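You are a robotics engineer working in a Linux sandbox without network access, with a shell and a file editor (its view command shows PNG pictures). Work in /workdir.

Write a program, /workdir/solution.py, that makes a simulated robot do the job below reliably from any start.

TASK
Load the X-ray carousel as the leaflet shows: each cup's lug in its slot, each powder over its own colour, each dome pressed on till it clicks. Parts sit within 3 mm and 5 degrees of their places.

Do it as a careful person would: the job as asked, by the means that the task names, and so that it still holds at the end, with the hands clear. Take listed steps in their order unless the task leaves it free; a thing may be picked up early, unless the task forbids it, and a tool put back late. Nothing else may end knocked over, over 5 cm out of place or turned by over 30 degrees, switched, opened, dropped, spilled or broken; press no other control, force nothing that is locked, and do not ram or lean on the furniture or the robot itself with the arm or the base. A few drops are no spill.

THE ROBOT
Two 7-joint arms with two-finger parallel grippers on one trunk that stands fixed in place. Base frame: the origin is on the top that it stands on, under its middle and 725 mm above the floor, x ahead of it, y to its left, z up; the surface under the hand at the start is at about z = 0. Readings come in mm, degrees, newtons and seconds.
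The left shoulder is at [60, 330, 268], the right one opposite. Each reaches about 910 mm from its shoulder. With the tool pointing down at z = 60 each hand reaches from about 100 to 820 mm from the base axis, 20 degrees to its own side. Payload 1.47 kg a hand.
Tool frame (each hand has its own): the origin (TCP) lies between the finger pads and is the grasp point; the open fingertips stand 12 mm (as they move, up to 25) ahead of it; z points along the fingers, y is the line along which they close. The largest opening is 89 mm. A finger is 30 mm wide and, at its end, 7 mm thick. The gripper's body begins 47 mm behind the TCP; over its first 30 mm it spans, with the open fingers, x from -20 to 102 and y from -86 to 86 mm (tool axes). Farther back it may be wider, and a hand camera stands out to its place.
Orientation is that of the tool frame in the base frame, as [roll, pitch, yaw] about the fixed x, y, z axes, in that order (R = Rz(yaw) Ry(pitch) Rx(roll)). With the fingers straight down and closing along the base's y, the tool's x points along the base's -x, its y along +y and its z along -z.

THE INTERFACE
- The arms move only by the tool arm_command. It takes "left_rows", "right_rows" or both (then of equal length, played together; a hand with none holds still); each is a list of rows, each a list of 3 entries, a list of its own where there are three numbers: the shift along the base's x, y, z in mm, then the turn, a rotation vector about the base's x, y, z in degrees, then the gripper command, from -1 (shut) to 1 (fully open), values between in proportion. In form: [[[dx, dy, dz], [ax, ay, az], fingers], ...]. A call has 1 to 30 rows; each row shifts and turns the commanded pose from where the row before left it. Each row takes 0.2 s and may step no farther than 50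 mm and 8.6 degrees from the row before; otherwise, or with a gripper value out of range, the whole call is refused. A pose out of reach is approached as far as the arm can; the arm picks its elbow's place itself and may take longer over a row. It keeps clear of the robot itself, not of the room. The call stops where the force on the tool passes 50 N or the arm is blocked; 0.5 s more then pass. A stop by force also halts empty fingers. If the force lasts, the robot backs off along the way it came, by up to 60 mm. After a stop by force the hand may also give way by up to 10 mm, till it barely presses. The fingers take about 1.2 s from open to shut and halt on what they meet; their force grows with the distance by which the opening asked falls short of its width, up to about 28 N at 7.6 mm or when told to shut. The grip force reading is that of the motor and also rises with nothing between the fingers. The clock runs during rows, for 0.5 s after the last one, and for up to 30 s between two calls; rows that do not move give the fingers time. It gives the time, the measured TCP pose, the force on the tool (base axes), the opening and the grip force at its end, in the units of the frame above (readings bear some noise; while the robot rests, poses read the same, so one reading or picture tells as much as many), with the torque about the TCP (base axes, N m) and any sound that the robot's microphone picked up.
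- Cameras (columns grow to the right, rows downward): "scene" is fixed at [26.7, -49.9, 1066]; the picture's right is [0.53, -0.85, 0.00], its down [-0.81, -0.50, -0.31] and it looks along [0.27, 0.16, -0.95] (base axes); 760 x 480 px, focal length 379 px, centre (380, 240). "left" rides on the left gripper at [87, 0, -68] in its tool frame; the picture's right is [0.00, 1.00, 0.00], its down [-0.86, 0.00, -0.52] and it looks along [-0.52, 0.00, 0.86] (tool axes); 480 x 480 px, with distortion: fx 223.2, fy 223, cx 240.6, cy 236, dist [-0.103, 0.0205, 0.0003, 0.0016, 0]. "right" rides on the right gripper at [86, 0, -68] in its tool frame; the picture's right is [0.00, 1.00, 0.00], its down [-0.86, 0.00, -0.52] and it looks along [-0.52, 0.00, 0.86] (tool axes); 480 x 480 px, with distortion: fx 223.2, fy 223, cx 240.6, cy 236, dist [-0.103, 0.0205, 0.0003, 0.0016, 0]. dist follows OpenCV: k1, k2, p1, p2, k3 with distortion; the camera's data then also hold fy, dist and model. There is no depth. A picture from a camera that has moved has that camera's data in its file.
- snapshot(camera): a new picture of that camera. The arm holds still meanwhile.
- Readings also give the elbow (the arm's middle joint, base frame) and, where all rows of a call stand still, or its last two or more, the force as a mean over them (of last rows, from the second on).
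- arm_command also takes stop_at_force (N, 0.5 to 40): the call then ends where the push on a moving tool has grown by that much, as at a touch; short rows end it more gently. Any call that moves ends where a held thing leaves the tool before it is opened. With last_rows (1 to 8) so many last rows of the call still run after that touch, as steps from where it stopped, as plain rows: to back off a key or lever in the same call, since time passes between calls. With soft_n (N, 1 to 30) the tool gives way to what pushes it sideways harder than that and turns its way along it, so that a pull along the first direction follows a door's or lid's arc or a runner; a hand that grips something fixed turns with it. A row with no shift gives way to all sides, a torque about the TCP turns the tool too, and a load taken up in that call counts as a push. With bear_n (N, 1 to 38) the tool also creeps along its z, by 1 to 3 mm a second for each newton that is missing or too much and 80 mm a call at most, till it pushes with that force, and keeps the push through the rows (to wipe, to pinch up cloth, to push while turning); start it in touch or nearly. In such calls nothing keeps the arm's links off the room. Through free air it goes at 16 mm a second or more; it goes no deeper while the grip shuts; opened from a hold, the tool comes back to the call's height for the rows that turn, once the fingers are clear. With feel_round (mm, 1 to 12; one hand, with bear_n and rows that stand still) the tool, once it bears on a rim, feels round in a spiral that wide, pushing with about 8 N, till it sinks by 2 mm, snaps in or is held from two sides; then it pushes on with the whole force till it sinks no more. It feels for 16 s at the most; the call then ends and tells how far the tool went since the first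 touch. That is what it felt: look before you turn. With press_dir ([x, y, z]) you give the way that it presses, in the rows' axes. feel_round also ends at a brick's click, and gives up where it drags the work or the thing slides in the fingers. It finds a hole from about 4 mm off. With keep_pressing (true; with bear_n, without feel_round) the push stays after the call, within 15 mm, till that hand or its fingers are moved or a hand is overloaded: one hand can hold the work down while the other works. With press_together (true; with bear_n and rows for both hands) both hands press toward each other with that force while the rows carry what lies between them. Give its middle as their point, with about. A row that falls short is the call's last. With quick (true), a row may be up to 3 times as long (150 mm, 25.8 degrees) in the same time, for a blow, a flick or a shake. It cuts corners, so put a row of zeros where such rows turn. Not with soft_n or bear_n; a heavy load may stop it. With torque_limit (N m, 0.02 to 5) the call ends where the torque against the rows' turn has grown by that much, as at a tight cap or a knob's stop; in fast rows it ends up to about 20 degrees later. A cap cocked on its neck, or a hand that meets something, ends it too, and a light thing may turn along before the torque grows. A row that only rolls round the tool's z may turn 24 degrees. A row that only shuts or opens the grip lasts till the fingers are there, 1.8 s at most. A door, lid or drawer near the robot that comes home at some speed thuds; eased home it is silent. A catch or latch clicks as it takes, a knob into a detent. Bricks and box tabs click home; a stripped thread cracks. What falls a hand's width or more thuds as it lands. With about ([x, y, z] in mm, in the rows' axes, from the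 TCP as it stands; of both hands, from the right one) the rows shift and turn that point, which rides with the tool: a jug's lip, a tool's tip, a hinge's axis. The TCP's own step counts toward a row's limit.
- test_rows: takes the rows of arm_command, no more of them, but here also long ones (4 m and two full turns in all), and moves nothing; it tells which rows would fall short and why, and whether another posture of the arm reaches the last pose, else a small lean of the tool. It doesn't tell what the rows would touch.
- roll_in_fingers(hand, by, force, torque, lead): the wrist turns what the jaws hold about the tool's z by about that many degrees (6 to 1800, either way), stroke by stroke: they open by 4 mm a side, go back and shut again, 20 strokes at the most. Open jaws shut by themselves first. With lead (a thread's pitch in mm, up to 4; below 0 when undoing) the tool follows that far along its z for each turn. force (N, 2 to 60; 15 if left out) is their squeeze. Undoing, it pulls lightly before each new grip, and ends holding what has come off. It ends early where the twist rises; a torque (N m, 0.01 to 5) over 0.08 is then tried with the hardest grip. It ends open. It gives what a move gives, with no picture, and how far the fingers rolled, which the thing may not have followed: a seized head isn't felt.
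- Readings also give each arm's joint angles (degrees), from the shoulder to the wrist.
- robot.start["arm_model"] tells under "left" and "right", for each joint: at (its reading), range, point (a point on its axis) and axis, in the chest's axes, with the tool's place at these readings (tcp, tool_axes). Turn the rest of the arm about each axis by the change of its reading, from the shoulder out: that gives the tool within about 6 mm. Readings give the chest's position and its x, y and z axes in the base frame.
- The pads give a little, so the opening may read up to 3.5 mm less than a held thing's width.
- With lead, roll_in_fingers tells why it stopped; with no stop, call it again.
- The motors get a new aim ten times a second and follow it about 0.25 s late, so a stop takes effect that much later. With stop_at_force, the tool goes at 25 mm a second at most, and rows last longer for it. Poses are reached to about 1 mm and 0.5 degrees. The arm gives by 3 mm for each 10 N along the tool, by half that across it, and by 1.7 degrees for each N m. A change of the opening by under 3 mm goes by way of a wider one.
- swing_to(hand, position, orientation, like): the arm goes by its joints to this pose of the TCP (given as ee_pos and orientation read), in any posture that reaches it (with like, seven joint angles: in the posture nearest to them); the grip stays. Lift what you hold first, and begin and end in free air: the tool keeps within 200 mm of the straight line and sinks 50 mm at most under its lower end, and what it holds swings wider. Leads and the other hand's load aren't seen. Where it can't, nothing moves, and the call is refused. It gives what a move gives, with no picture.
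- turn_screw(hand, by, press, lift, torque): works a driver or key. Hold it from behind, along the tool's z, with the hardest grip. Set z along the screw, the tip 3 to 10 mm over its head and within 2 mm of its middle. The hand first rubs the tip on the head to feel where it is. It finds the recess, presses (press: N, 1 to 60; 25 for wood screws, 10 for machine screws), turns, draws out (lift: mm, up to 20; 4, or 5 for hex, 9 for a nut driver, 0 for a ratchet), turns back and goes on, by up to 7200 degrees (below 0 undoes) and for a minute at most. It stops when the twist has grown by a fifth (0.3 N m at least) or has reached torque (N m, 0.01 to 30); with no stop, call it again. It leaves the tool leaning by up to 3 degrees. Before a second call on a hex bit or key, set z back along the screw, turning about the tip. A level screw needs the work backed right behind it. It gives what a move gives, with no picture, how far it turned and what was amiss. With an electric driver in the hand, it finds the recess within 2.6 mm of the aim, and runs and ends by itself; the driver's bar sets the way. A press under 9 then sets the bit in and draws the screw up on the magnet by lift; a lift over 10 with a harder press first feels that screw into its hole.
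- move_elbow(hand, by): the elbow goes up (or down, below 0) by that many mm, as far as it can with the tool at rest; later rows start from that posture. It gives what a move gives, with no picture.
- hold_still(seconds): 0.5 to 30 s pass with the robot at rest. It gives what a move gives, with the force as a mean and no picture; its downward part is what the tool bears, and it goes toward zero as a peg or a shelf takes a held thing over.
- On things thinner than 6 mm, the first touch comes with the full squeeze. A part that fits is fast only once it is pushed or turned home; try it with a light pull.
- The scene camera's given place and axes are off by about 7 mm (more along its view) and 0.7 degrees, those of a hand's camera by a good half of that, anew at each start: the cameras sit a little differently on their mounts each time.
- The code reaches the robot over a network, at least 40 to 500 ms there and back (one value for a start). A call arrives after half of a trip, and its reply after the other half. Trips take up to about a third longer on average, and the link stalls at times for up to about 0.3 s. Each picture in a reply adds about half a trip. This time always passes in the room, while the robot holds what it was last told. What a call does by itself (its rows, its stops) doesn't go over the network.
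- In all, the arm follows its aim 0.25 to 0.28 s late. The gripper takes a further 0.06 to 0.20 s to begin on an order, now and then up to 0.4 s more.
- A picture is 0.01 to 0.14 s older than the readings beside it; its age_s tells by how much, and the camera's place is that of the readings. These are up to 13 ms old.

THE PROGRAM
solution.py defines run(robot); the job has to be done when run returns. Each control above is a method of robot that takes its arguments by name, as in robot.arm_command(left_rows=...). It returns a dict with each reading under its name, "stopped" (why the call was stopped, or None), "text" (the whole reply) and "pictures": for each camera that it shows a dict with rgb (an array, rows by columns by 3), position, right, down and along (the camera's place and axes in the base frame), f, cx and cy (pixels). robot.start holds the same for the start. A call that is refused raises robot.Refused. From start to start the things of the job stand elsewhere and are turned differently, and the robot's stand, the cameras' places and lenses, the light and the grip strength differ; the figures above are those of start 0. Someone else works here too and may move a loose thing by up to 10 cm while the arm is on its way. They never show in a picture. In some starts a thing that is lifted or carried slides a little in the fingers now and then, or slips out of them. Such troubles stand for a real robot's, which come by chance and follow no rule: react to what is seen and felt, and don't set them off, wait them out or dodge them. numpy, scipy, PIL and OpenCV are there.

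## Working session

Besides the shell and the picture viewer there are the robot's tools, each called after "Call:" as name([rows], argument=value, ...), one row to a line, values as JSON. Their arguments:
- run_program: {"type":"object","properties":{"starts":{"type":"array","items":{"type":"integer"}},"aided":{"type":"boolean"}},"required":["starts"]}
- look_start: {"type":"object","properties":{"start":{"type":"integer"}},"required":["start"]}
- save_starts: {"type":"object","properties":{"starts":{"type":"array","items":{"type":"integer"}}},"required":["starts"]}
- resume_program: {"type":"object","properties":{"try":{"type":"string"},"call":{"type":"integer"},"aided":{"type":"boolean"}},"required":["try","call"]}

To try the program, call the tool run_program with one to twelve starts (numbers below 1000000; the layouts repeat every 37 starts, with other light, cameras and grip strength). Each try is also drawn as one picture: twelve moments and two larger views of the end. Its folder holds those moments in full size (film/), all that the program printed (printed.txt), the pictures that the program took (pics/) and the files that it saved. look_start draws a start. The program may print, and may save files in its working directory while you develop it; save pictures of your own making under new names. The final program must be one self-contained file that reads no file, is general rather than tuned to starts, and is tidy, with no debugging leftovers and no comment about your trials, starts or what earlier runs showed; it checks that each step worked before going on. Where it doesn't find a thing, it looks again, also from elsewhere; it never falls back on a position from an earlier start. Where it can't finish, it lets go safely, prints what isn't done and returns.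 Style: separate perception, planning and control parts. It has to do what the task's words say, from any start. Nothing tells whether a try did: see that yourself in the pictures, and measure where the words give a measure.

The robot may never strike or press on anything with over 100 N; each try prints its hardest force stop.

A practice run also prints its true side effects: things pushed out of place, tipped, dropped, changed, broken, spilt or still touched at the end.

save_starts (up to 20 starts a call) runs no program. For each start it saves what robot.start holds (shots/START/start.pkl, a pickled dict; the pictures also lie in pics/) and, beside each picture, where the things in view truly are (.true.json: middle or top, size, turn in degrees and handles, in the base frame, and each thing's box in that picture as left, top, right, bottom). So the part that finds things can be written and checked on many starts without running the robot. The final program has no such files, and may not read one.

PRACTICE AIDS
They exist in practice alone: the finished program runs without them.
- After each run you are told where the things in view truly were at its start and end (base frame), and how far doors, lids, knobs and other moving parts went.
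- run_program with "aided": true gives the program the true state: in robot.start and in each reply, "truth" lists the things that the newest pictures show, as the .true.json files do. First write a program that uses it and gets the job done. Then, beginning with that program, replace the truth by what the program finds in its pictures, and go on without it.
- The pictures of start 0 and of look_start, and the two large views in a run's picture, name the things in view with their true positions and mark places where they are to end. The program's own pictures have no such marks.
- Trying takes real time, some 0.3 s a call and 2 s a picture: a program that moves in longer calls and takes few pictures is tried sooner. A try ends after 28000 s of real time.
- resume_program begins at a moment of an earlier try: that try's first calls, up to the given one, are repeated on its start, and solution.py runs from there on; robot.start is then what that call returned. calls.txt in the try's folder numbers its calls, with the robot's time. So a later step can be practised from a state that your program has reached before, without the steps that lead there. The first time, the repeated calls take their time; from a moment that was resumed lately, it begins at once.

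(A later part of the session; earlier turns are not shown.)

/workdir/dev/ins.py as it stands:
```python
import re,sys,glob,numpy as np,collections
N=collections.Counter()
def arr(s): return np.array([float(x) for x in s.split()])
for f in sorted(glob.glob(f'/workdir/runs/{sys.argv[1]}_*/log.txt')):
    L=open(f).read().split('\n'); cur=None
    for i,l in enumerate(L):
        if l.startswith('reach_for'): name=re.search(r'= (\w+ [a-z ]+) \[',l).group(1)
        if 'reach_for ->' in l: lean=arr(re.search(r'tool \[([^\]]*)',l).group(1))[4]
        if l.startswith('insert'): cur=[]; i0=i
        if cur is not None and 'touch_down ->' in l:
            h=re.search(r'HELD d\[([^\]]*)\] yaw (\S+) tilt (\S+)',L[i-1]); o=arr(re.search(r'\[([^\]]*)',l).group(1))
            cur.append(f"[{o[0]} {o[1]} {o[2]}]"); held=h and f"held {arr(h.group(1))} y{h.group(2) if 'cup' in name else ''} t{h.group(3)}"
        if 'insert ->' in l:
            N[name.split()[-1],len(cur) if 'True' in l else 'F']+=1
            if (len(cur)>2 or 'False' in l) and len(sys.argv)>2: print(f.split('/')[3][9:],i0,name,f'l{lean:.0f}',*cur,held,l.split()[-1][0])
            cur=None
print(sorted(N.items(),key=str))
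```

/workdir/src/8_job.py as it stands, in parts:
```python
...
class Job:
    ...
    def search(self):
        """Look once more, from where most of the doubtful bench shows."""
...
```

Call:
run_program(starts=[417,418,419,420,421,422,423,424,425,426,427,428], aided=true)

```text
start 417: the program ran to its end; ended at 405 s after 264 calls; force stops 0; side effects: none; picture: runs/044_start417/film.png
truly, at the start (base frame, mm): sample carousel middle [276.0, 217.0, 19.0], turned -112.0 degrees; sample cup middle [135.0, 422.0, 11.0], turned -83.0 degrees; blue powder sample middle [284.0, -55.0, 7.0], turned 35.0 degrees; sample cup middle [246.0, 411.0, 11.0], turned 110.0 degrees; red powder sample middle [353.0, 10.0, 7.0], turned -94.0 degrees; sample cup middle [421.0, 662.0, 11.0], turned 93.0 degrees; green powder sample middle [101.0, 118.0, 7.0], turned 35.0 degrees; sample cup middle [404.0, 391.0, 11.0], turned 179.0 degrees; yellow powder sample middle [480.0, -103.0, 7.0], turned 93.0 degrees; sample dome middle [235.0, 722.0, 12.0], turned 63.0 degrees; sample dome middle [239.0, 516.0, 12.0], turned 90.0 degrees; sample dome middle [317.0, -189.0, 12.0], turned 5.0 degrees; sample dome middle [205.0, -125.0, 12.0], turned 67.0 degrees; leaflet middle [623.0, 229.0, 133.0], turned -73.0 degrees
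truly, at the end (base frame, mm): sample carousel middle [277.0, 217.0, 19.0], turned -111.0 degrees; sample cup middle [300.0, 165.0, 23.0], turned -66.0 degrees; blue powder sample middle [325.0, 238.0, 36.0], turned 40.0 degrees; sample cup middle [253.0, 269.0, 23.0], turned 114.0 degrees; red powder sample middle [299.0, 169.0, 36.0], turned -90.0 degrees; sample cup middle [328.0, 240.0, 23.0], turned 24.0 degrees; green powder sample middle [228.0, 196.0, 36.0], turned 29.0 degrees; sample cup middle [224.0, 194.0, 23.0], turned -157.0 degrees; yellow powder sample middle [255.0, 265.0, 36.0], turned 96.0 degrees; sample dome middle [228.0, 196.0, 40.0], turned 37.0 degrees; sample dome middle [325.0, 238.0, 40.0], turned 93.0 degrees; sample dome middle [298.0, 169.0, 40.0], turned 9.0 degrees; sample dome middle [255.0, 265.0, 40.0], turned 31.0 degrees
Setback: the left hand did not get hold of the cup.
The carousel is loaded.

start 418: the program ran to its end; ended at 553 s after 292 calls; force stops 0; side effects: none; picture: runs/044_start418/film.png
truly, at the start (base frame, mm): sample carousel middle [232.0, 122.0, 19.0], turned 4.0 degrees; sample cup middle [69.0, 213.0, 11.0], turned -175.0 degrees; blue powder sample middle [372.0, 157.0, 7.0], turned 70.0 degrees; sample cup middle [339.0, 360.0, 11.0], turned 84.0 degrees; red powder sample middle [371.0, 75.0, 7.0], turned 147.0 degrees; sample cup middle [244.0, 328.0, 11.0], turned -132.0 degrees; green powder sample middle [203.0, -162.0, 7.0], turned 81.0 degrees; yellow powder sample middle [194.0, -79.0, 7.0], turned 129.0 degrees; sample dome middle [430.0, 478.0, 12.0], turned -173.0 degrees; sample dome middle [351.0, 627.0, 12.0], turned 104.0 degrees; sample dome middle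 [147.0, -239.0, 12.0], turned -127.0 degrees; sample dome middle [323.0, -296.0, 12.0], turned -130.0 degrees; leaflet middle [573.0, 53.0, 133.0], turned -99.0 degrees; box of nitrile gloves middle [650.0, 630.0, 33.0], turned -86.0 degrees
truly, at the end (base frame, mm): sample carousel middle [232.0, 123.0, 19.0], turned 4.0 degrees; sample cup middle [275.0, 86.0, 23.0], turned -39.0 degrees; blue powder sample middle [191.0, 157.0, 36.0], turned 69.0 degrees; sample cup middle [269.0, 166.0, 23.0], turned 50.0 degrees; red powder sample middle [266.0, 163.0, 36.0], turned 146.0 degrees; sample cup middle [195.0, 80.0, 23.0], turned -131.0 degrees; green powder sample middle [272.0, 88.0, 36.0], turned 81.0 degrees; sample cup middle [188.0, 159.0, 23.0], turned 139.0 degrees; yellow powder sample middle [198.0, 83.0, 36.0], turned 127.0 degrees; sample dome middle [266.0, 163.0, 40.0], turned -162.0 degrees; sample dome middle [272.0, 88.0, 40.0], turned 83.0 degrees; sample dome middle [191.0, 157.0, 40.0], turned -157.0 degrees; sample dome middle [197.0, 83.0, 40.0], turned -122.0 degrees
Setback: stopped in row 5 (left hand): the held thing left the tool.
Setback: the left hand did not get hold of the cup.
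The carousel is loaded.

start 419: the program ran to its end; ended at 407 s after 248 calls; force stops 0; side effects: none; picture: runs/044_start419/film.png
truly, at the start (base frame, mm): sample carousel middle [389.0, -179.0, 19.0], turned -53.0 degrees; sample cup middle [325.0, 67.0, 11.0], turned 107.0 degrees; blue powder sample middle [594.0, -431.0, 7.0], turned 11.0 degrees; sample cup middle [215.0, -67.0, 11.0], turned -159.0 degrees; red powder sample middle [571.0, -286.0, 7.0], turned 105.0 degrees; sample cup middle [260.0, -360.0, 11.0], turned -103.0 degrees; green powder sample middle [242.0, -441.0, 7.0], turned -161.0 degrees; sample cup middle [53.0, 178.0, 11.0], turned 57.0 degrees; yellow powder sample middle [416.0, -428.0, 7.0], turned 63.0 degrees; sample dome middle [173.0, -179.0, 12.0], turned -130.0 degrees; sample dome middle [108.0, -48.0, 12.0], turned -19.0 degrees; sample dome middle [460.0, -329.0, 12.0], turned -148.0 degrees; sample dome middle [625.0, -600.0, 12.0], turned -178.0 degrees; leaflet middle [631.0, -21.0, 133.0], turned -43.0 degrees
truly, at the end (base frame, mm): sample carousel middle [389.0, -179.0, 19.0], turned -53.0 degrees; sample cup middle [397.0, -123.0, 23.0], turned 83.0 degrees; blue powder sample middle [397.0, -127.0, 36.0], turned 14.0 degrees; sample cup middle [334.0, -171.0, 23.0], turned 173.0 degrees; red powder sample middle [441.0, -185.0, 36.0], turned 108.0 degrees; sample cup middle [381.0, -235.0, 23.0], turned -98.0 degrees; green powder sample middle [381.0, -231.0, 36.0], turned -158.0 degrees; sample cup middle [445.0, -186.0, 23.0], turned -8.0 degrees; yellow powder sample middle [337.0, -172.0, 36.0], turned 66.0 degrees; sample dome middle [337.0, -171.0, 40.0], turned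 -127.0 degrees; sample dome middle [396.0, -127.0, 40.0], turned -36.0 degrees; sample dome middle [442.0, -185.0, 40.0], turned -144.0 degrees; sample dome middle [382.0, -231.0, 40.0], turned -175.0 degrees; box of nitrile gloves middle [297.0, 410.0, 33.0], turned -41.0 degrees; leaflet middle [631.0, -21.0, 133.0], turned -43.0 degrees
The carousel is loaded.

start 420: the program ran to its end; ended at 496 s after 249 calls; force stops 0; side effects: none; picture: runs/044_start420/film.png
truly, at the start (base frame, mm): sample carousel middle [234.0, 124.0, 19.0], turned 76.0 degrees; sample cup middle [247.0, 407.0, 11.0], turned -91.0 degrees; blue powder sample middle [318.0, 266.0, 7.0], turned -116.0 degrees; sample cup middle [417.0, 788.0, 11.0], turned 177.0 degrees; red powder sample middle [484.0, 86.0, 7.0], turned 5.0 degrees; sample cup middle [435.0, 650.0, 11.0], turned 91.0 degrees; green powder sample middle [426.0, 104.0, 7.0], turned -102.0 degrees; sample cup middle [352.0, 574.0, 11.0], turned -30.0 degrees; yellow powder sample middle [316.0, -24.0, 7.0], turned 8.0 degrees; sample dome middle [100.0, 559.0, 12.0], turned 92.0 degrees; sample dome middle [330.0, 485.0, 12.0], turned -93.0 degrees; sample dome middle [149.0, -42.0, 12.0], turned 110.0 degrees; sample dome middle [228.0, -107.0, 12.0], turned 118.0 degrees; leaflet middle [629.0, 319.0, 133.0], turned -86.0 degrees
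truly, at the end (base frame, mm): sample carousel middle [234.0, 124.0, 19.0], turned 75.0 degrees; sample cup middle [185.0, 95.0, 23.0], turned -149.0 degrees; blue powder sample middle [189.0, 98.0, 36.0], turned -125.0 degrees; sample cup middle [206.0, 173.0, 23.0], turned 120.0 degrees; red powder sample middle [208.0, 169.0, 36.0], turned 6.0 degrees; sample cup middle [283.0, 153.0, 23.0], turned 30.0 degrees; green powder sample middle [280.0, 151.0, 36.0], turned -112.0 degrees; sample cup middle [263.0, 75.0, 23.0], turned -60.0 degrees; yellow powder sample middle [262.0, 78.0, 36.0], turned -2.0 degrees; sample dome middle [208.0, 169.0, 40.0], turned 73.0 degrees; sample dome middle [279.0, 151.0, 40.0], turned -102.0 degrees; sample dome middle [262.0, 78.0, 40.0], turned 109.0 degrees; sample dome middle [189.0, 97.0, 40.0], turned 131.0 degrees
Setback: stopped in row 9 (left hand): the held thing left the tool.
The carousel is loaded.

start 421: the program ran to its end; ended at 634 s after 311 calls; force stops 0; side effects: none; picture: runs/044_start421/film.png
truly, at the start (base frame, mm): sample carousel middle [239.0, 121.0, 19.0], turned -129.0 degrees; sample cup middle [439.0, 342.0, 11.0], turned 143.0 degrees; blue powder sample middle [410.0, 111.0, 7.0], turned -143.0 degrees; sample cup middle [348.0, 350.0, 11.0], turned -36.0 degrees; red powder sample middle [153.0, -50.0, 7.0], turned 24.0 degrees; sample cup middle [240.0, 298.0, 11.0], turned 117.0 degrees; green powder sample middle [317.0, -69.0, 7.0], turned 1.0 degrees; sample cup middle [403.0, 502.0, 11.0], turned 170.0 degrees; yellow powder sample middle [467.0, -183.0, 7.0], turned -176.0 degrees; sample dome middle [192.0, 530.0, 12.0], turned 47.0 degrees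; sample dome middle [306.0, 502.0, 12.0], turned 64.0 degrees; sample dome middle [294.0, -322.0, 12.0], turned 167.0 degrees; sample dome middle [83.0, -214.0, 12.0], turned 151.0 degrees; leaflet middle [605.0, 185.0, 133.0], turned -89.0 degrees; box of nitrile gloves middle [700.0, 580.0, 33.0], turned -86.0 degrees
truly, at the end (base frame, mm): sample carousel middle [239.0, 121.0, 19.0], turned -129.0 degrees; sample cup middle [233.0, 178.0, 23.0], turned 96.0 degrees; blue powder sample middle [292.0, 127.0, 36.0], turned -137.0 degrees; sample cup middle [296.0, 127.0, 23.0], turned 7.0 degrees; red powder sample middle [244.0, 69.0, 36.0], turned 19.0 degrees; sample cup middle [182.0, 115.0, 23.0], turned -174.0 degrees; green powder sample middle [186.0, 116.0, 36.0], turned 7.0 degrees; sample cup middle [245.0, 65.0, 23.0], turned -83.0 degrees; yellow powder sample middle [234.0, 174.0, 36.0], turned -149.0 degrees; sample dome middle [186.0, 116.0, 40.0], turned 43.0 degrees; sample dome middle [234.0, 174.0, 40.0], turned 70.0 degrees; sample dome middle [245.0, 69.0, 40.0], turned 172.0 degrees; sample dome middle [292.0, 127.0, 40.0], turned 123.0 degrees
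Setback: stopped in row 5 (left hand): the held thing left the tool.
Setback: stopped in row 7 (right hand): the held thing left the tool.
The carousel is loaded.

start 422: the program ran to its end; ended at 451 s after 255 calls; force stops 0; side effects: none; picture: runs/044_start422/film.png
truly, at the start (base frame, mm): sample carousel middle [315.0, 200.0, 19.0], turned -90.0 degrees; sample cup middle [443.0, 564.0, 11.0], turned 107.0 degrees; blue powder sample middle [443.0, 375.0, 7.0], turned -16.0 degrees; sample cup middle [298.0, 370.0, 11.0], turned 88.0 degrees; red powder sample middle [367.0, 37.0, 7.0], turned -38.0 degrees; sample cup middle [453.0, 220.0, 11.0], turned 5.0 degrees; green powder sample middle [355.0, -56.0, 7.0], turned -151.0 degrees; sample cup middle [412.0, 449.0, 11.0], turned -102.0 degrees; yellow powder sample middle [91.0, -150.0, 7.0], turned 32.0 degrees; sample dome middle [170.0, 475.0, 12.0], turned -37.0 degrees; sample dome middle [316.0, 572.0, 12.0], turned 10.0 degrees; sample dome middle [186.0, 3.0, 12.0], turned -127.0 degrees; sample dome middle [251.0, -100.0, 12.0], turned -35.0 degrees; leaflet middle [627.0, 188.0, 133.0], turned -101.0 degrees; box of nitrile gloves middle [700.0, 680.0, 33.0], turned -86.0 degrees
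truly, at the end (base frame, mm): sample carousel middle [335.0, 152.0, 19.0], turned -90.0 degrees; sample cup middle [295.0, 192.0, 23.0], turned 134.0 degrees; blue powder sample middle [372.0, 189.0, 36.0], turned -10.0 degrees; sample cup middle [295.0, 112.0, 23.0], turned -136.0 degrees; red powder sample middle [373.0, 115.0, 36.0], turned -33.0 degrees; sample cup middle [375.0, 192.0, 23.0], turned 46.0 degrees; green powder sample middle [298.0, 115.0, 36.0], turned -146.0 degrees; sample cup middle [376.0, 112.0, 23.0], turned -45.0 degrees; yellow powder sample middle [298.0, 189.0, 36.0], turned 47.0 degrees; sample dome middle [298.0, 189.0, 40.0], turned -52.0 degrees; sample dome middle [372.0, 189.0, 40.0], turned 35.0 degrees; sample dome middle [298.0, 115.0, 40.0], turned -143.0 degrees; sample dome middle [373.0, 115.0, 40.0], turned -30.0 degrees
Setback: the views of the carousel do not agree.
Setback: stopped in row 9 (left hand): the held thing left the tool.
The carousel is loaded.

start 423: the program ran to its end; ended at 389 s after 259 calls; force stops 0; side effects: none; picture: runs/044_start423/film.png
truly, at the start (base frame, mm): sample carousel middle [293.0, 131.0, 19.0], turned -135.0 degrees; sample cup middle [378.0, 263.0, 11.0], turned 130.0 degrees; blue powder sample middle [320.0, -14.0, 7.0], turned 50.0 degrees; sample cup middle [371.0, 403.0, 11.0], turned -27.0 degrees; red powder sample middle [136.0, 46.0, 7.0], turned -42.0 degrees; sample cup middle [162.0, 289.0, 11.0], turned -125.0 degrees; green powder sample middle [44.0, 162.0, 7.0], turned -150.0 degrees; sample cup middle [414.0, 200.0, 11.0], turned -40.0 degrees; sample dome middle [616.0, 438.0, 12.0], turned 128.0 degrees; sample dome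 middle [553.0, 351.0, 12.0], turned 171.0 degrees; sample dome middle [215.0, -29.0, 12.0], turned -124.0 degrees; sample dome middle [74.0, -56.0, 12.0], turned -163.0 degrees; leaflet middle [549.0, 7.0, 133.0], turned -133.0 degrees
truly, at the end (base frame, mm): sample carousel middle [293.0, 131.0, 19.0], turned -135.0 degrees; sample cup middle [293.0, 188.0, 23.0], turned 89.0 degrees; blue powder sample middle [347.0, 130.0, 36.0], turned 60.0 degrees; sample cup middle [293.0, 74.0, 23.0], turned -90.0 degrees; red powder sample middle [293.0, 78.0, 36.0], turned -51.0 degrees; sample cup middle [237.0, 132.0, 23.0], turned -180.0 degrees; green powder sample middle [241.0, 132.0, 36.0], turned -150.0 degrees; sample cup middle [350.0, 130.0, 23.0], turned 0.0 degrees; yellow powder sample middle [293.0, 184.0, 36.0], turned -16.0 degrees; sample dome middle [293.0, 184.0, 40.0], turned 119.0 degrees; sample dome middle [347.0, 130.0, 40.0], turned -179.0 degrees; sample dome middle [293.0, 78.0, 40.0], turned -124.0 degrees; sample dome middle [240.0, 132.0, 40.0], turned -163.0 degrees; leaflet middle [549.0, 7.0, 133.0], turned -133.0 degrees
Setback: a yellow powder is not where it was seen.
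The carousel is loaded.

start 424: the program ran to its end; ended at 470 s after 309 calls; force stops 0; side effects: none; picture: runs/044_start424/film.png
truly, at the start (base frame, mm): sample carousel middle [196.0, 66.0, 19.0], turned 149.0 degrees; sample cup middle [141.0, -132.0, 11.0], turned -106.0 degrees; blue powder sample middle [277.0, -248.0, 7.0], turned 175.0 degrees; sample cup middle [198.0, 342.0, 11.0], turned -1.0 degrees; red powder sample middle [178.0, -402.0, 7.0], turned -104.0 degrees; sample cup middle [322.0, 373.0, 11.0], turned -83.0 degrees; green powder sample middle [425.0, -160.0, 7.0], turned -88.0 degrees; sample cup middle [258.0, 260.0, 11.0], turned -180.0 degrees; yellow powder sample middle [323.0, -135.0, 7.0], turned 147.0 degrees; sample dome middle [325.0, 448.0, 12.0], turned -139.0 degrees; sample dome middle [373.0, 278.0, 12.0], turned -142.0 degrees; sample dome middle [-5.0, -213.0, 12.0], turned -158.0 degrees; sample dome middle [382.0, -298.0, 12.0], turned 142.0 degrees; leaflet middle [566.0, 92.0, 133.0], turned -97.0 degrees; box of nitrile gloves middle [650.0, 530.0, 33.0], turned -86.0 degrees
truly, at the end (base frame, mm): sample carousel middle [239.0, 17.0, 19.0], turned 144.0 degrees; sample cup middle [249.0, -40.0, 23.0], turned -81.0 degrees; blue powder sample middle [248.0, -36.0, 36.0], turned -176.0 degrees; sample cup middle [295.0, 26.0, 23.0], turned 8.0 degrees; red powder sample middle [188.0, 8.0, 36.0], turned -75.0 degrees; sample cup middle [230.0, 73.0, 23.0], turned 100.0 degrees; green powder sample middle [230.0, 70.0, 36.0], turned -98.0 degrees; sample cup middle [184.0, 8.0, 23.0], turned -171.0 degrees; yellow powder sample middle [291.0, 26.0, 36.0], turned 136.0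 degrees; sample dome middle [291.0, 26.0, 40.0], turned -140.0 degrees; sample dome middle [230.0, 69.0, 40.0], turned -143.0 degrees; sample dome middle [187.0, 8.0, 40.0], turned 161.0 degrees; sample dome middle [248.0, -36.0, 40.0], turned 173.0 degrees
Setback: the views of the carousel do not agree.
Setback: the left hand did not get hold of the dome.
The carousel is loaded.

start 425: the program ran to its end; ended at 506 s after 271 calls; force stops 0; side effects: none; picture: runs/044_start425/film.png
truly, at the start (base frame, mm): sample carousel middle [382.0, 176.0, 19.0], turned 45.0 degrees; sample cup middle [414.0, 513.0, 11.0], turned 180.0 degrees; blue powder sample middle [339.0, 12.0, 7.0], turned 161.0 degrees; sample cup middle [814.0, 334.0, 11.0], turned -134.0 degrees; red powder sample middle [113.0, -51.0, 7.0], turned -67.0 degrees; sample cup middle [572.0, 265.0, 11.0], turned 142.0 degrees; green powder sample middle [288.0, -144.0, 7.0], turned 97.0 degrees; sample cup middle [470.0, 428.0, 11.0], turned 38.0 degrees; yellow powder sample middle [99.0, 106.0, 7.0], turned -18.0 degrees; sample dome middle [645.0, 365.0, 12.0], turned 106.0 degrees; sample dome middle [794.0, 499.0, 12.0], turned 63.0 degrees; sample dome middle [19.0, 167.0, 12.0], turned -47.0 degrees; sample dome middle [289.0, 69.0, 12.0], turned -69.0 degrees; leaflet middle [599.0, -4.0, 133.0], turned -129.0 degrees
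truly, at the end (base frame, mm): sample carousel middle [382.0, 176.0, 19.0], turned 45.0 degrees; sample cup middle [325.0, 177.0, 23.0], turned -180.0 degrees; blue powder sample middle [329.0, 177.0, 36.0], turned 170.0 degrees; sample cup middle [382.0, 120.0, 23.0], turned -91.0 degrees; red powder sample middle [381.0, 229.0, 36.0], turned -67.0 degrees; sample cup middle [382.0, 233.0, 23.0], turned 90.0 degrees; green powder sample middle [435.0, 175.0, 36.0], turned 116.0 degrees; sample cup middle [439.0, 176.0, 23.0], turned 0.0 degrees; yellow powder sample middle [382.0, 124.0, 36.0], turned -18.0 degrees; sample dome middle [435.0, 176.0, 40.0], turned 104.0 degrees; sample dome middle [382.0, 229.0, 40.0], turned 93.0 degrees; sample dome middle [329.0, 177.0, 40.0], turned 14.0 degrees; sample dome middle [382.0, 123.0, 40.0], turned -59.0 degrees; leaflet middle [599.0, -4.0, 133.0], turned -129.0 degrees
Setback: the left hand did not get hold of the cup.
Setback: a cup is not where it was seen.
The carousel is loaded.

start 426: the program ran to its end; ended at 475 s after 253 calls; force stops 0; side effects: none; picture: runs/044_start426/film.png
truly, at the start (base frame, mm): sample carousel middle [331.0, 187.0, 19.0], turned -97.0 degrees; sample cup middle [282.0, 518.0, 11.0], turned 117.0 degrees; blue powder sample middle [429.0, 52.0, 7.0], turned -13.0 degrees; sample cup middle [209.0, 545.0, 11.0], turned -103.0 degrees; red powder sample middle [380.0, -274.0, 7.0], turned 13.0 degrees; sample cup middle [172.0, 685.0, 11.0], turned 115.0 degrees; green powder sample middle [291.0, 51.0, 7.0], turned 1.0 degrees; sample cup middle [337.0, 382.0, 11.0], turned 19.0 degrees; yellow powder sample middle [106.0, -89.0, 7.0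], turned 30.0 degrees; sample dome middle [161.0, 264.0, 12.0], turned 171.0 degrees; sample dome middle [384.0, 538.0, 12.0], turned -99.0 degrees; sample dome middle [397.0, -39.0, 12.0], turned -105.0 degrees; sample dome middle [434.0, -161.0, 12.0], turned -99.0 degrees; leaflet middle [594.0, 131.0, 133.0], turned -88.0 degrees
truly, at the end (base frame, mm): sample carousel middle [331.0, 187.0, 19.0], turned -99.0 degrees; sample cup middle [296.0, 232.0, 23.0], turned 126.0 degrees; blue powder sample middle [373.0, 218.0, 36.0], turned -7.0 degrees; sample cup middle [285.0, 153.0, 23.0], turned -144.0 degrees; red powder sample middle [361.0, 145.0, 36.0], turned 19.0 degrees; sample cup middle [364.0, 141.0, 23.0], turned -53.0 degrees; green powder sample middle [287.0, 155.0, 36.0], turned -3.0 degrees; sample cup middle [376.0, 220.0, 23.0], turned 37.0 degrees; yellow powder sample middle [299.0, 229.0, 36.0], turned 46.0 degrees; sample dome middle [299.0, 229.0, 40.0], turned 177.0 degrees; sample dome middle [373.0, 218.0, 40.0], turned -93.0 degrees; sample dome middle [362.0, 144.0, 40.0], turned -98.0 degrees; sample dome middle [288.0, 155.0, 40.0], turned -93.0 degrees
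The carousel is loaded.

start 427: the program ran to its end; ended at 506 s after 332 calls; force stops 0; side effects: none; picture: runs/044_start427/film.png
truly, at the start (base frame, mm): sample carousel middle [178.0, 55.0, 19.0], turned -87.0 degrees; sample cup middle [249.0, 283.0, 11.0], turned -155.0 degrees; blue powder sample middle [228.0, -267.0, 7.0], turned 11.0 degrees; sample cup middle [430.0, 455.0, 11.0], turned 6.0 degrees; red powder sample middle [291.0, -104.0, 7.0], turned -102.0 degrees; sample cup middle [253.0, 378.0, 11.0], turned -161.0 degrees; green powder sample middle [145.0, -235.0, 7.0], turned 87.0 degrees; sample cup middle [510.0, 349.0, 11.0], turned 100.0 degrees; yellow powder sample middle [195.0, -152.0, 7.0], turned 145.0 degrees; sample dome middle [333.0, 445.0, 12.0], turned 105.0 degrees; sample dome middle [303.0, 192.0, 12.0], turned 65.0 degrees; sample dome middle [268.0, -346.0, 12.0], turned 61.0 degrees; sample dome middle [334.0, -243.0, 12.0], turned 158.0 degrees; leaflet middle [579.0, 48.0, 133.0], turned -86.0 degrees; box of nitrile gloves middle [650.0, 530.0, 33.0], turned -86.0 degrees
truly, at the end (base frame, mm): sample carousel middle [179.0, 55.0, 19.0], turned -87.0 degrees; sample cup middle [140.0, 13.0, 23.0], turned -132.0 degrees; blue powder sample middle [214.0, 95.0, 36.0], turned 29.0 degrees; sample cup middle [220.0, 17.0, 23.0], turned -41.0 degrees; red powder sample middle [217.0, 19.0, 36.0], turned -94.0 degrees; sample cup middle [137.0, 94.0, 23.0], turned 137.0 degrees; green powder sample middle [143.0, 16.0, 36.0], turned 94.0 degrees; sample cup middle [217.0, 97.0, 23.0], turned 48.0 degrees; yellow powder sample middle [140.0, 92.0, 36.0], turned 153.0 degrees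; sample dome middle [214.0, 95.0, 40.0], turned 76.0 degrees; sample dome middle [143.0, 16.0, 40.0], turned 74.0 degrees; sample dome middle [140.0, 91.0, 40.0], turned 27.0 degrees; sample dome middle [217.0, 19.0, 40.0], turned 127.0 degrees
Setback: the left hand did not get hold of the cup.
Setback: the dome no longer sits well in the fingers.
The carousel is loaded.

start 428: the program ran to its end; ended at 459 s after 259 calls; force stops 0; side effects: none; picture: runs/044_start428/film.png
truly, at the start (base frame, mm): sample carousel middle [226.0, 35.0, 19.0], turned -89.0 degrees; sample cup middle [179.0, -135.0, 11.0], turned 155.0 degrees; blue powder sample middle [63.0, -99.0, 7.0], turned 179.0 degrees; sample cup middle [357.0, 476.0, 11.0], turned 174.0 degrees; red powder sample middle [374.0, 56.0, 7.0], turned -27.0 degrees; sample cup middle [278.0, 289.0, 11.0], turned -122.0 degrees; green powder sample middle [229.0, -358.0, 7.0], turned 111.0 degrees; sample cup middle [71.0, 142.0, 11.0], turned 179.0 degrees; yellow powder sample middle [280.0, -174.0, 7.0], turned -143.0 degrees; sample dome middle [205.0, 475.0, 12.0], turned -46.0 degrees; sample dome middle [258.0, 201.0, 12.0], turned -125.0 degrees; sample dome middle [225.0, -275.0, 12.0], turned 178.0 degrees; sample dome middle [301.0, -303.0, 12.0], turned 19.0 degrees; leaflet middle [528.0, 39.0, 133.0], turned -84.0 degrees; box of nitrile gloves middle [600.0, 480.0, 33.0], turned -86.0 degrees
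truly, at the end (base frame, mm): sample carousel middle [226.0, 35.0, 19.0], turned -90.0 degrees; sample cup middle [186.0, 76.0, 23.0], turned 136.0 degrees; blue powder sample middle [263.0, 74.0, 36.0], turned -176.0 degrees; sample cup middle [266.0, 76.0, 23.0], turned 45.0 degrees; red powder sample middle [264.0, -2.0, 36.0], turned -42.0 degrees; sample cup middle [186.0, -4.0, 23.0], turned -134.0 degrees; green powder sample middle [189.0, -2.0, 36.0], turned 136.0 degrees; sample cup middle [267.0, -5.0, 23.0], turned -44.0 degrees; yellow powder sample middle [189.0, 73.0, 36.0], turned -157.0 degrees; sample dome middle [189.0, 73.0, 40.0], turned -61.0 degrees; sample dome middle [263.0, 73.0, 40.0], turned -120.0 degrees; sample dome middle [189.0, -2.0, 40.0], turned -177.0 degrees; sample dome middle [264.0, -2.0, 40.0], turned 24.0 degrees; box of nitrile gloves middle [600.0, 480.0, 33.0], turned -86.0 degrees
The carousel is loaded.
```

```bash
cd /workdir; python3 dev/ins.py 044; for r in 417 418 424 425 427; do echo == $r; grep -B5 "did not get hold" runs/044_start$r/log.txt | cut -c1-170 | grep -v "^SETBACK"; grep -A12 "did not get hold" runs/044_start$r/log.txt | grep "^reach_for" | head -1 | cut -c1-80; done
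```

```text
[(('cup', 1), 45), (('cup', 2), 1), (('cup', 3), 2), (('dome', 'F'), 1), (('dome', 1), 36), (('dome', 2), 9), (('dome', 3), 2), (('dome', 4), 1), (('powder', 1), 46), (('powder', 2), 2)]
== 417
   #75 t127.2 move_ l n0  [151.  458.2 108.1] [179.9  24.1  61.8] F [-0.7 -0.1  0.8] gap 57.8 J [-40 -34 -18 166  -7  71  12]   
  reach_for -> RELAY cost 158 [134.3 426.3   0. ] yaw -118.3 tilt 0.0 tool [124.7  52.6  35.4   9.1  24. ] | TRUE sample cup err [-0.2  0.3  0. ] yaw -83.0 tilt 0
   #76 t128.6 arm_c l n4  [141.5 440.1  63.5] [179.9  24.1  61.8] F [ 0.1 -0.5 -0.3] gap 57.8 J [-40 -31 -20 173  -8  61  12]   
   #77 t130.9 arm_c l n9 {'stop_at_force': 6} [135.9 429.4  35.3] [179.9  24.1  61.8] F [ 0.4  0.4 -1.2] gap 57.8 J [-40 -26 -21 176  -9  53  12]   
   #78 t132.7 arm_c l n2  [135.9 429.5  35.3] [179.9  24.1  61.8] F [-0.3  0.1 -0.5] gap 0.1 J [-40 -26 -21 176  -9  53  12]   
reach_for =========== left cup [ 65.  423.8   0. ] yaw -75.7 tilt 0.0 real 177 |
== 418
   #106 t220.9 move_ l n0  [ 74.9 172.7 109.1] [-179.9   24.   -99.8] F [0.8 0.  1.4] gap 58.1 J [ 74 -35  18 166   5  71 -16]   
  reach_for -> RELAY cost 158 [ 81.  207.7   0. ] yaw -179.9 tilt 0.0 tool [127.1 -80.7  35.4 -19.2  24. ] | TRUE sample cup err [ 0.  -0.4  0. ] yaw -178.0 tilt 0
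   #107 t222.7 arm_c l n5  [ 77.5 193.7  60.9] [-179.9   24.   -99.8] F [0.3 0.6 0.3] gap 58.1 J [ 74 -31  19 173   5  60 -15]   
   #108 t225.2 arm_c l n8 {'stop_at_force': 6} [ 80.3 204.2  35.7] [-179.9   24.   -99.8] F [-0.6  0.1 -0.2] gap 58.1 J [ 73 -26  20 176   5  52 -15]   
   #109 t227.3 arm_c l n2  [ 80.3 204.1  35.6] [-179.9   24.   -99.8] F [ 0.1  0.1 -0.3] gap 0.0 J [ 73 -26  20 176   5  52 -15]   
reach_for =========== left cup [ -9.1 197.9   0. ] yaw -157.3 tilt 0.0 real 273 
== 424
   #267 t402.5 arm_c l n3  [ -24.6 -189.7  104.5] [-179.9   18.   130.1] F [0.2 0.6 0.1] gap 57.7 J [ 72  17  32 123 -40  38 -97]   
  reach_for -> red cost 118 [  -8.6 -209.     0. ] yaw 0.0 tilt 0.0 tool [ 542.9  -97.3   29.2 -132.7   18. ] | TRUE sample dome err [-3.6  4.   0. ] yaw -158.0 tilt 0
   #268 t403.9 arm_c l n4  [ -16.6 -201.1   58.4] [-179.9   18.   130.1] F [ 0.2 -0.4 -0.3] gap 57.7 J [ 74  25  28 121 -48  34 -91]   
   #269 t406.2 arm_c l n9 {'stop_at_force': 6} [  -9.8 -207.2   30.1] [-179.9   18.   130.1] F [-1.   0.1  0.3] gap 57.7 J [ 76  29  25 119 -52  32 -88]   
   #270 t407.8 arm_c l n2  [ -11.  -210.1   35. ] [-179.9   18.1  129.8] F [-1.2 -0.9  7.4] gap 37.1 J [ 76  29  25 119 -52  32 -89]   
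reach_for =========== right dome [  -4.7 -217.1    0. ] yaw 0.0 tilt 0.0 real 49
== 425
   #18 t48.1 arm_c l n4  [466.1 425.8 112.2] [179.8   0.1  27.2] F [ 0.  -0.7 -0.1] gap 57.8 J [ 28   0 -42 138   1  42  13]   
  reach_for -> green cost 12 [466.8 426.1   0. ] yaw 37.5 tilt 0.0 tool [418.   13.3  31.3  14.2  -0. ] | TRUE sample cup err [-0.1  0.6  0. ] yaw 38.0 tilt 0
   #19 t50.0 arm_c l n5  [467.3 427.2  61.2] [179.8   0.   27.7] F [-0.4  0.4 -0.2] gap 57.8 J [ 26  10 -39 139  11  34   6]   
   #20 t52.4 arm_c l n8 {'stop_at_force': 6} [466.1 426.1  31.1] [-179.7    0.    27.6] F [ 0.6 -0.6 -0.1] gap 57.8 J [ 24  15 -36 140  17  29   2]   
   #21 t54.4 arm_c l n2  [466.1 426.1  31.1] [-179.7    0.    27.6] F [-0.5  0.   0.3] gap 0.0 J [ 24  15 -36 140  17  29   2]   
reach_for =========== left cup [541.9 435.6   0. ] yaw 34.7 tilt 0.0 real 82 | d
== 427
   #69 t127.9 move_ l n0  [260.5 386.  112.1] [ 179.8   -5.9 -120.2] F [ 0.4  0.3 -0.2] gap 57.4 J [ -14  -44   -6  172    0   56 -138]   
  reach_for -> yellow cost 44 [256.9 379.2   0. ] yaw -160.0 tilt 0.0 tool [ 202.5   13.9   32.7 -133.9   -6. ] | TRUE sample cup err [ 0.1 -0.1  0. ] yaw -161.0 tilt 0
   #70 t129.2 arm_c l n4  [257.3 381.6  62.4] [-179.8   -6.3 -119.7] F [0.5 0.2 0.7] gap 57.4 J [ -13  -34   -7  177    0   42 -139]   
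   #71 t131.4 arm_c l n8 {'stop_at_force': 6} [257.1 377.8  32.9] [-179.8   -6.3 -119.8] F [-0.5 -0.7  0.1] gap 57.4 J [ -11  -25   -8  178    2   31 -139]   
   #72 t133.2 arm_c l n2  [257.1 377.8  32.9] [-179.8   -6.3 -119.8] F [ 0.4  0.6 -0.1] gap 0.0 J [ -11  -25   -8  178    2   31 -139]   
reach_for =========== left cup [331.4 337.    0. ] yaw -169.8 tilt 0.0 real 175 
```

```bash
cd /workdir; grep -n -B22 -A14 "did not get hold" runs/044_start424/log.txt | cut -c1-250; grep -h "reach_for ->" runs/04[2-4]*/log.txt | grep -o "TRUE.*err \[.*\]" | python3 -c "
import sys,re,numpy as np
from collections import defaultdict
d=defaultdict(list)
for l in sys.stdin:
    k='powder' if 'powder' in l else 'cup' if 'cup' in l else 'dome'; v=np.array(re.search(r'\[(.*)\]',l)[1].split(),float); d[k].append(np.hypot(*v[:2]))
for k,v in d.items(): print(k,len(v),np.percentile(v,[50,90]).round(1),np.sort(v)[-5:].round(1))"
```

```text
323-leave left
324-   #252 t387.6 arm_c l n2  [291.4  25.9  53.8] [179.7   0.  -20.7] F [-0.1 -0.2 -0.5] gap 53.5 J [  9   4  43 147  -5  30  36]   HELD d[-1.  -0.   1.4] yaw -139 tilt 0
325-   #253 t389.1 arm_c l n5  [290.8  26.1 105.7] [-179.8    0.1  -20.6] F [ 0.6 -0.2  0.4] gap 53.5 J [ 10  -7  44 145   7  41  27]   
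326-   #254 snap 54 left
327-reach_for =========== left dome [  -2.7 -211.1    0. ] yaw 0.0 tilt 0.0 real 471 | c[256,74]e18s3 d[-3,-211]e11s9
328-calibrate left
329-  calibrate -> [ 92.3   2.4 -67.1] [239.4  16.9   0. ] yaw -170.7 tilt 0.0
330-   #255 TEST left hand would fall short: row 12, 13, 14 (row 12: the arm would meet the other arm; short by 10.0 mm and 1.0 degrees; another posture of the arm reaches the last pose)
331-   #256 TEST left hand would fall short: row 13, 14 (row 13: the arm would meet the other arm; short by 23.0 mm and 1.0 degrees; another posture of the arm reaches the last pose)
332-   #257 TEST left hand would fall short: row 13, 14, 15 (row 13: the arm would meet the other arm; short by 6.0 mm and 1.0 degrees; another posture of the arm reaches the last pose)
333-   #258 TEST left hand would fall short: row 12, 13, 14, 15 (row 12: the arm would meet the other arm; short by 12.0 mm and 1.0 degrees; another posture of the arm reaches the last pose)
334-   #259 TEST left hand would fall short: row 14, 15, 16 (row 14: the arm would meet the other arm; short by 10.0 mm and 2.0 degrees; another posture of the arm reaches the last pose)
335-   #260 TEST left hand would fall short: row 13, 14, 15, 16 (row 13: the arm would meet the other arm; short by 5.0 mm and 1.0 degrees; no clear posture reaches the last pose from here; it does with the tool turned by [0.0, -14.0, 5.0] degrees ab
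336-   #262 t397.6 arm_c l n30  [  -6.1 -180.1  103.8] [-179.7   18.3  136.5] F [-0.5 -0.5  0.4] gap 57.7 J [ 49  23  56 123 -52  45 -84]   
337-   #263 t399.0 arm_c l n3  [ -19.1 -192.3  104.4] [-179.9   18.   130.1] F [-0.4  0.6  0.1] gap 57.7 J [ 50  26  56 121 -54  45 -89]   
338-   #264 t400.2 move_ l n0  [ -19.1 -192.2  103.9] [-179.9   18.   130.1] F [-0.3  0.4  0.6] gap 57.7 J [ 72  17  31 123 -40  37 -98]   
339-   #265 snap 55 left
340-   #267 t402.5 arm_c l n3  [ -24.6 -189.7  104.5] [-179.9   18.   130.1] F [0.2 0.6 0.1] gap 57.7 J [ 72  17  32 123 -40  38 -97]   
341-  reach_for -> red cost 118 [  -8.6 -209.     0. ] yaw 0.0 tilt 0.0 tool [ 542.9  -97.3   29.2 -132.7   18. ] | TRUE sample dome err [-3.6  4.   0. ] yaw -158.0 tilt 0
342-   #268 t403.9 arm_c l n4  [ -16.6 -201.1   58.4] [-179.9   18.   130.1] F [ 0.2 -0.4 -0.3] gap 57.7 J [ 74  25  28 121 -48  34 -91]   
343-   #269 t406.2 arm_c l n9 {'stop_at_force': 6} [  -9.8 -207.2   30.1] [-179.9   18.   130.1] F [-1.   0.1  0.3] gap 57.7 J [ 76  29  25 119 -52  32 -88]   
344-   #270 t407.8 arm_c l n2  [ -11.  -210.1   35. ] [-179.9   18.1  129.8] F [-1.2 -0.9  7.4] gap 37.1 J [ 76  29  25 119 -52  32 -89]   
345:SETBACK in pick the left hand did not get hold of the dome
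346-recover left
347-   #271 t409.4 arm_c l n2  [ -10.8 -209.8   34.9] [179.9  18.  129.8] F [0.3 0.3 0.1] gap 46.9 J [ 75  29  26 119 -52  33 -90]   
348-   #272 t411.1 arm_c l n6  [ -24.9 -190.7   99.6] [179.9  18.  129.8] F [-0.1 -0.5 -0.2] gap 46.9 J [ 72  18  32 122 -41  38 -96]   
349-   #273 t412.3 arm_c l n3  [ -24.8 -192.   105.2] [179.9  18.  129.8] F [-0.1 -0.4 -0.5] gap 46.9 J [ 71  18  33 122 -40  38 -97]   
350-   #274 t414.0 arm_c l n2  [ -24.8 -192.   105.1] [179.9  18.  129.8] F [ 1.4 -0.2  0.4] gap 89.0 J [ 71  18  33 122 -40  38 -97]   
351-   #275 snap 56 left
352-reach_for =========== right dome [  -4.7 -217.1    0. ] yaw 0.0 tilt 0.0 real 494 | c[256,74]e18s3 d[-5,-217]e1s9
353-   #277 t421.7 arm_c l n30  [352.3 410.1 252.7] [-179.7    2.2  -96.7] F [-1.1 -0.2 -0.3] gap 89.0 J [ 15 -39 -23 144 -17  73 -95]   
354-   #278 t424.4 arm_c l n11  [220.5 609.3 298.8] [180.    0.1 -60. ] F [0.5 0.1 0.1] gap 89.0 J [ -7 -43 -39 132 -25  84 -94]   
355-   #279 t426.1 move_ l n0  [221.  609.2 298.7] [180.    0.1 -60.1] F [ 0.1  0.1 -0.9] gap 89.0 J [ -52  -31   -6  134   -3   77 -117]   
356-calibrate right
357-  calibrate -> [ 80.1   2.8 -63.3] [239.4  16.9   0. ] yaw -170.7 tilt 0.0
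358-   #281 t428.8 arm_c r n9  [ 304.  -248.7  205.9] [180.   12.1  70.9] F [ 0.4  0.2 -0.1] gap 58.1 J [ 14 -36  10 151  -3  72 -48]   
359-   #282 t431.1 arm_c r n9  [ 154.8 -153.9  132.2] [180.   21.5  75.3] F [0.2 0.4 0. ] gap 58.1 J [ 32 -34  33 158  12  72 -24]   
cup 174 [0.4 0.8] [1.1 1.2 1.2 1.5 1.7]
powder 150 [0.5 0.8] [1.  1.  1.1 1.1 1.6]
dome 154 [0.6 1.2] [5.6 5.6 5.7 6.1 6.1]
```

```bash
cd /workdir; sed -n 247,262p src/2_view.py; sed -n 160,258p src/3_find.py; sed -n 236,274p src/4_watch.py
```

```text
def part_outline(shape, eye, colour=""):
    """The round edges of a part that show from the eye, all in the part's frame."""
    if shape is CUP:
        edges = [rim(eye, 22.0, 0.3, (0.15, 1)), rim(eye, 22.0, 16.0, (-0.35, 1)),
                 rim(eye, 17.8, 20.5, (0.35, 1), -GREY), rim(eye, 16.0, 21.0, (-1, 0.35), GREY),
                 rim(eye, 14.6, 17.0, (-1, 0), -GREY)]
    elif shape is POWDER:
        gain, loss = (CHROMA[colour], -CHROMA[colour]) if colour else (None, None)
        edges = [rim(eye, 12.85, 13.4, channel=loss), rim(eye, 15.0, 11.4, (0.2, 1), gain),
                 rim(eye, 15.0, 5.4, (0.2, 1), loss), rim(eye, 14.6, 12.2, (-1, 0))]
    else:
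        edges = [rim(eye, 21.8, 0.2, (0.05, 1), GREY), rim(eye, 21.6, 9.4, (-1, 0), GREY),
                 rim(eye, 20.0, 10.0, (0.1, 1), -GREY), glass_outline(eye)]
    return join(edges)


        left, top = corner
        if length(point - [350, 0, 0]) > 1000 or view.scale(point) < 0.3 \
                or not view.clear[top:top + tile, left:left + tile].any():
            continue
        pose = frame(point - shape.wall * UP)
        pixels, normals = trace(view, part_outline(shape, eye_in(pose, view)), np.linalg.inv(view.pose) @ pose)
        starts = corner + pad + np.clip(np.round(pixels - corner - tile // 2), -pad, pad).astype(int)
        total = sum(padded[v:v + tile, u:u + tile] @ weight for (u, v), weight in zip(starts, doubled(normals)))
        scores[top:top + tile, left:left + tile] = total / len(starts)
    peaks = np.argwhere((scores > 0.25) & (scores == maximum_filter(scores, 7)))
    if not len(peaks):
        return []
    feet = view.on_plane(peaks[np.argsort(-scores[tuple(peaks.T)]), ::-1], shape.wall) - shape.wall * UP
    return feet[view.shows_bench(feet[:, None] + circle(shape.radius, 0)).mean(1) > 0.7][:40]


def tones(view, shape, pose):
    """The colour on top of a part, if any, and the log odds that it has a dome's dark rim and amber glass."""
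    def rgb(*circles):
        return read(view.rgb, view.project(apply(pose, np.array([circle(*size) for size in circles])))) + 2

    top = np.median(rgb((4, 15), (9, 15)), (0, 1))
    bench = np.median(rgb((shape.radius + 14, shape.wall / 2)), (0, 1))
    hue, saturation, value = cv2.cvtColor(top[None, None], cv2.COLOR_RGB2HSV)[0, 0]
    colour = min(HUES, key=lambda name: abs(wrap(hue - HUES[name])))
    vivid = saturation * value / (value + 15) > 0.27 and abs(wrap(hue - HUES[colour])) < 25
    wall = np.median((rgb((21, 10), (21.5, 7), (21.5, 3.5)) @ GREY).min(0))
    amber = np.log(top * top / bench) @ [0.5, 0, -0.5]
    return colour if vivid else "", 13.5 + 100 * amber - 15 * (wall + top @ GREY) / (bench @ GREY)


def roundness(view, edge_field, shape, pose):
    """How well (up to 1) the picture's edges follow the least supported third of a part's outline."""
    pixels, normals = trace(view, part_outline(shape, eye_in(pose, view)), np.linalg.inv(view.pose) @ pose)
    scores = (read(edge_field, pixels) * doubled(normals)).sum(-1)
    sectors = (heading(normals) // 60).astype(int) % 6
    return np.sort(np.bincount(sectors, scores, 6) / np.maximum(np.bincount(sectors, None, 6), 1))[:2].mean()


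def measure_cup(view, pose):
    """A cup's pose, and whether its lug shows. Its rims are faint and alike, so all places near are tried."""
    shifts = frame(lattice(*[np.arange(-11, 11.1, 0.55)] * 2, [0]))
    pose = best_pose(view, part_outline(CUP, eye_in(pose, view)), pose @ shifts)
    moves = lattice(*[np.arange(-2.4, 2.5, 0.6)] * 2, [0], np.arange(-9, 9.1, 1.5))
    for turn in lug_turns(view, pose):
        turned = pose @ upright(yaw=turn)
        eye = eye_in(turned, view)
        turned = best_pose(view, join([part_outline(CUP, eye), lug_outline(eye)]),
                           turned @ upright(moves[:, :3], moves[:, 3]))
        if lug_score(view, turned) > LUG_SCORE:
            return fit_pose(view, cup_outline, turned, (1, 1, 0, 0, 0, 3), (2, 1.5))[0], True
    return pose @ upright(yaw=heading(-eye_in(pose, view))), False


def measure_standing(view, shape, pose, colour):
    """The exact pose of a part that stands upright about at this pose, and whether a lug shows."""
    if shape is CUP:
        return measure_cup(view, pose)
    return fit_pose(view, lambda eye: part_outline(shape, eye, colour), pose, (2, 2, 0, 0, 0, 0), (3, 2, 1.5))[0], False


def identify(view, edge_field, shape, guess, known):
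    """The part of this shape that stands about at the guessed pose and how sure (0 to 3) its kind is, or None.

    A cup in the shade looks much like a dome, so its lug and what was seen there before count as well.
    """
    colour, _ = tones(view, shape, guess)
    if bool(colour) != (shape is POWDER) or roundness(view, edge_field, shape, guess) < 0.05 \
            or view.shows(apply(guess, circle(shape.radius, shape.wall))).mean() < 0.85:
        return None
    pose, lug_seen = measure_standing(view, shape, guess, colour)
    score = max(roundness(view, edge_field, shape, tried) for tried in (guess, pose))
    before = [part for part in known if length(origin(part.pose) - origin(pose)) < 20]
    domed = max(tones(view, shape, tried)[1] for tried in (guess, pose)) \
        + 2 * any(part.shape is DOME for part in before) - 4 * (lug_seen or any(part.lug_seen for part in before))
    if score < (0.12 if colour else 0.2) or (not colour and domed > 0) != (shape is DOME):
        return None
    sureness = {CUP: 2 * lug_seen, POWDER: 3, DOME: min(domed, 3)}[shape]
    return Part(shape, pose, colour, lug_seen, score, view.error_at(origin(pose))), sureness


def find_parts(view, known=()):
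    """All parts that stand upright on the bench in the clear part of a view."""
    def distinct(part, other):
        middles = np.array([origin(one.pose) + one.shape.height / 2 * UP for one in (part, other)])
        room = part.shape.radius + other.shape.radius
        return length(middles[0] - middles[1]) > room - 6 \
            and length(np.diff(view.project(middles), axis=0))[0] > 0.55 * room * view.scale(middles[0])

    edge_field = doubled(view.edge_field(faint=0.008))
    found = [identify(view, edge_field, shape, frame(point), known)
             for shape in STACK for point in scan_outline(view, edge_field, shape)]
    parts = []
    for part, _ in sorted(filter(None, found), key=lambda pair: (-pair[1], -pair[0].score)):
        if all(distinct(part, other) for other in parts):
            parts.append(part)
    return parts


        if pose is not None:
            error = view.error_at(origin(pose))
            if known is None or error < 3 or length(origin(pose) - origin(known)) > error:
                self.world.carousel = pose
        return pose is not None

    def note(self, view):
        """Enter all that a view shows of the bench."""
        self.note_carousel(view)
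        world, view = self.world, without_carousel(view, self.world)
        found = find_parts(view, world.parts)
        merge_parts(world, view, [part for part in found
                                  if bench_prior(world, origin(part.pose)) > 0.02 and not looks_tipped(view, part)])
        if world.carousel is not None:
            merge_traces(world, view)
        world.doubt *= 1 - cell_quality(view)


def without_carousel(view, world):
    """A copy of a view in which the carousel and its load are masked."""
    view = copy(view)
    if world.carousel is not None:
        view.hide_standing(apply(world.carousel, cylinder(PLATE_RADIUS + 1, 0, PLATE_TOP)))
        hide_load(view, world.carousel, world)
    return view


def bench_prior(world, points):
    """How likely (up to 1) parts are to stand at these points: they are set out before the leaflet."""
    across, back, _ = ((points - origin(world.leaflet)) @ world.leaflet[:3, :3]).T
    return np.exp(-(across / 580) ** 4 - ((back + 220) / 320) ** 4)


def cell_quality(view):
    """How likely a view is to reveal a part in each cell of the bench."""
    corners = BENCH_CELLS[:, None] + circle(24, 12, 90.0)
    return view.shows_bench(corners).all(1) * np.interp(view.scale(BENCH_CELLS), [0.3, 0.45, 0.7], [0, 0.7, 0.95])
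```

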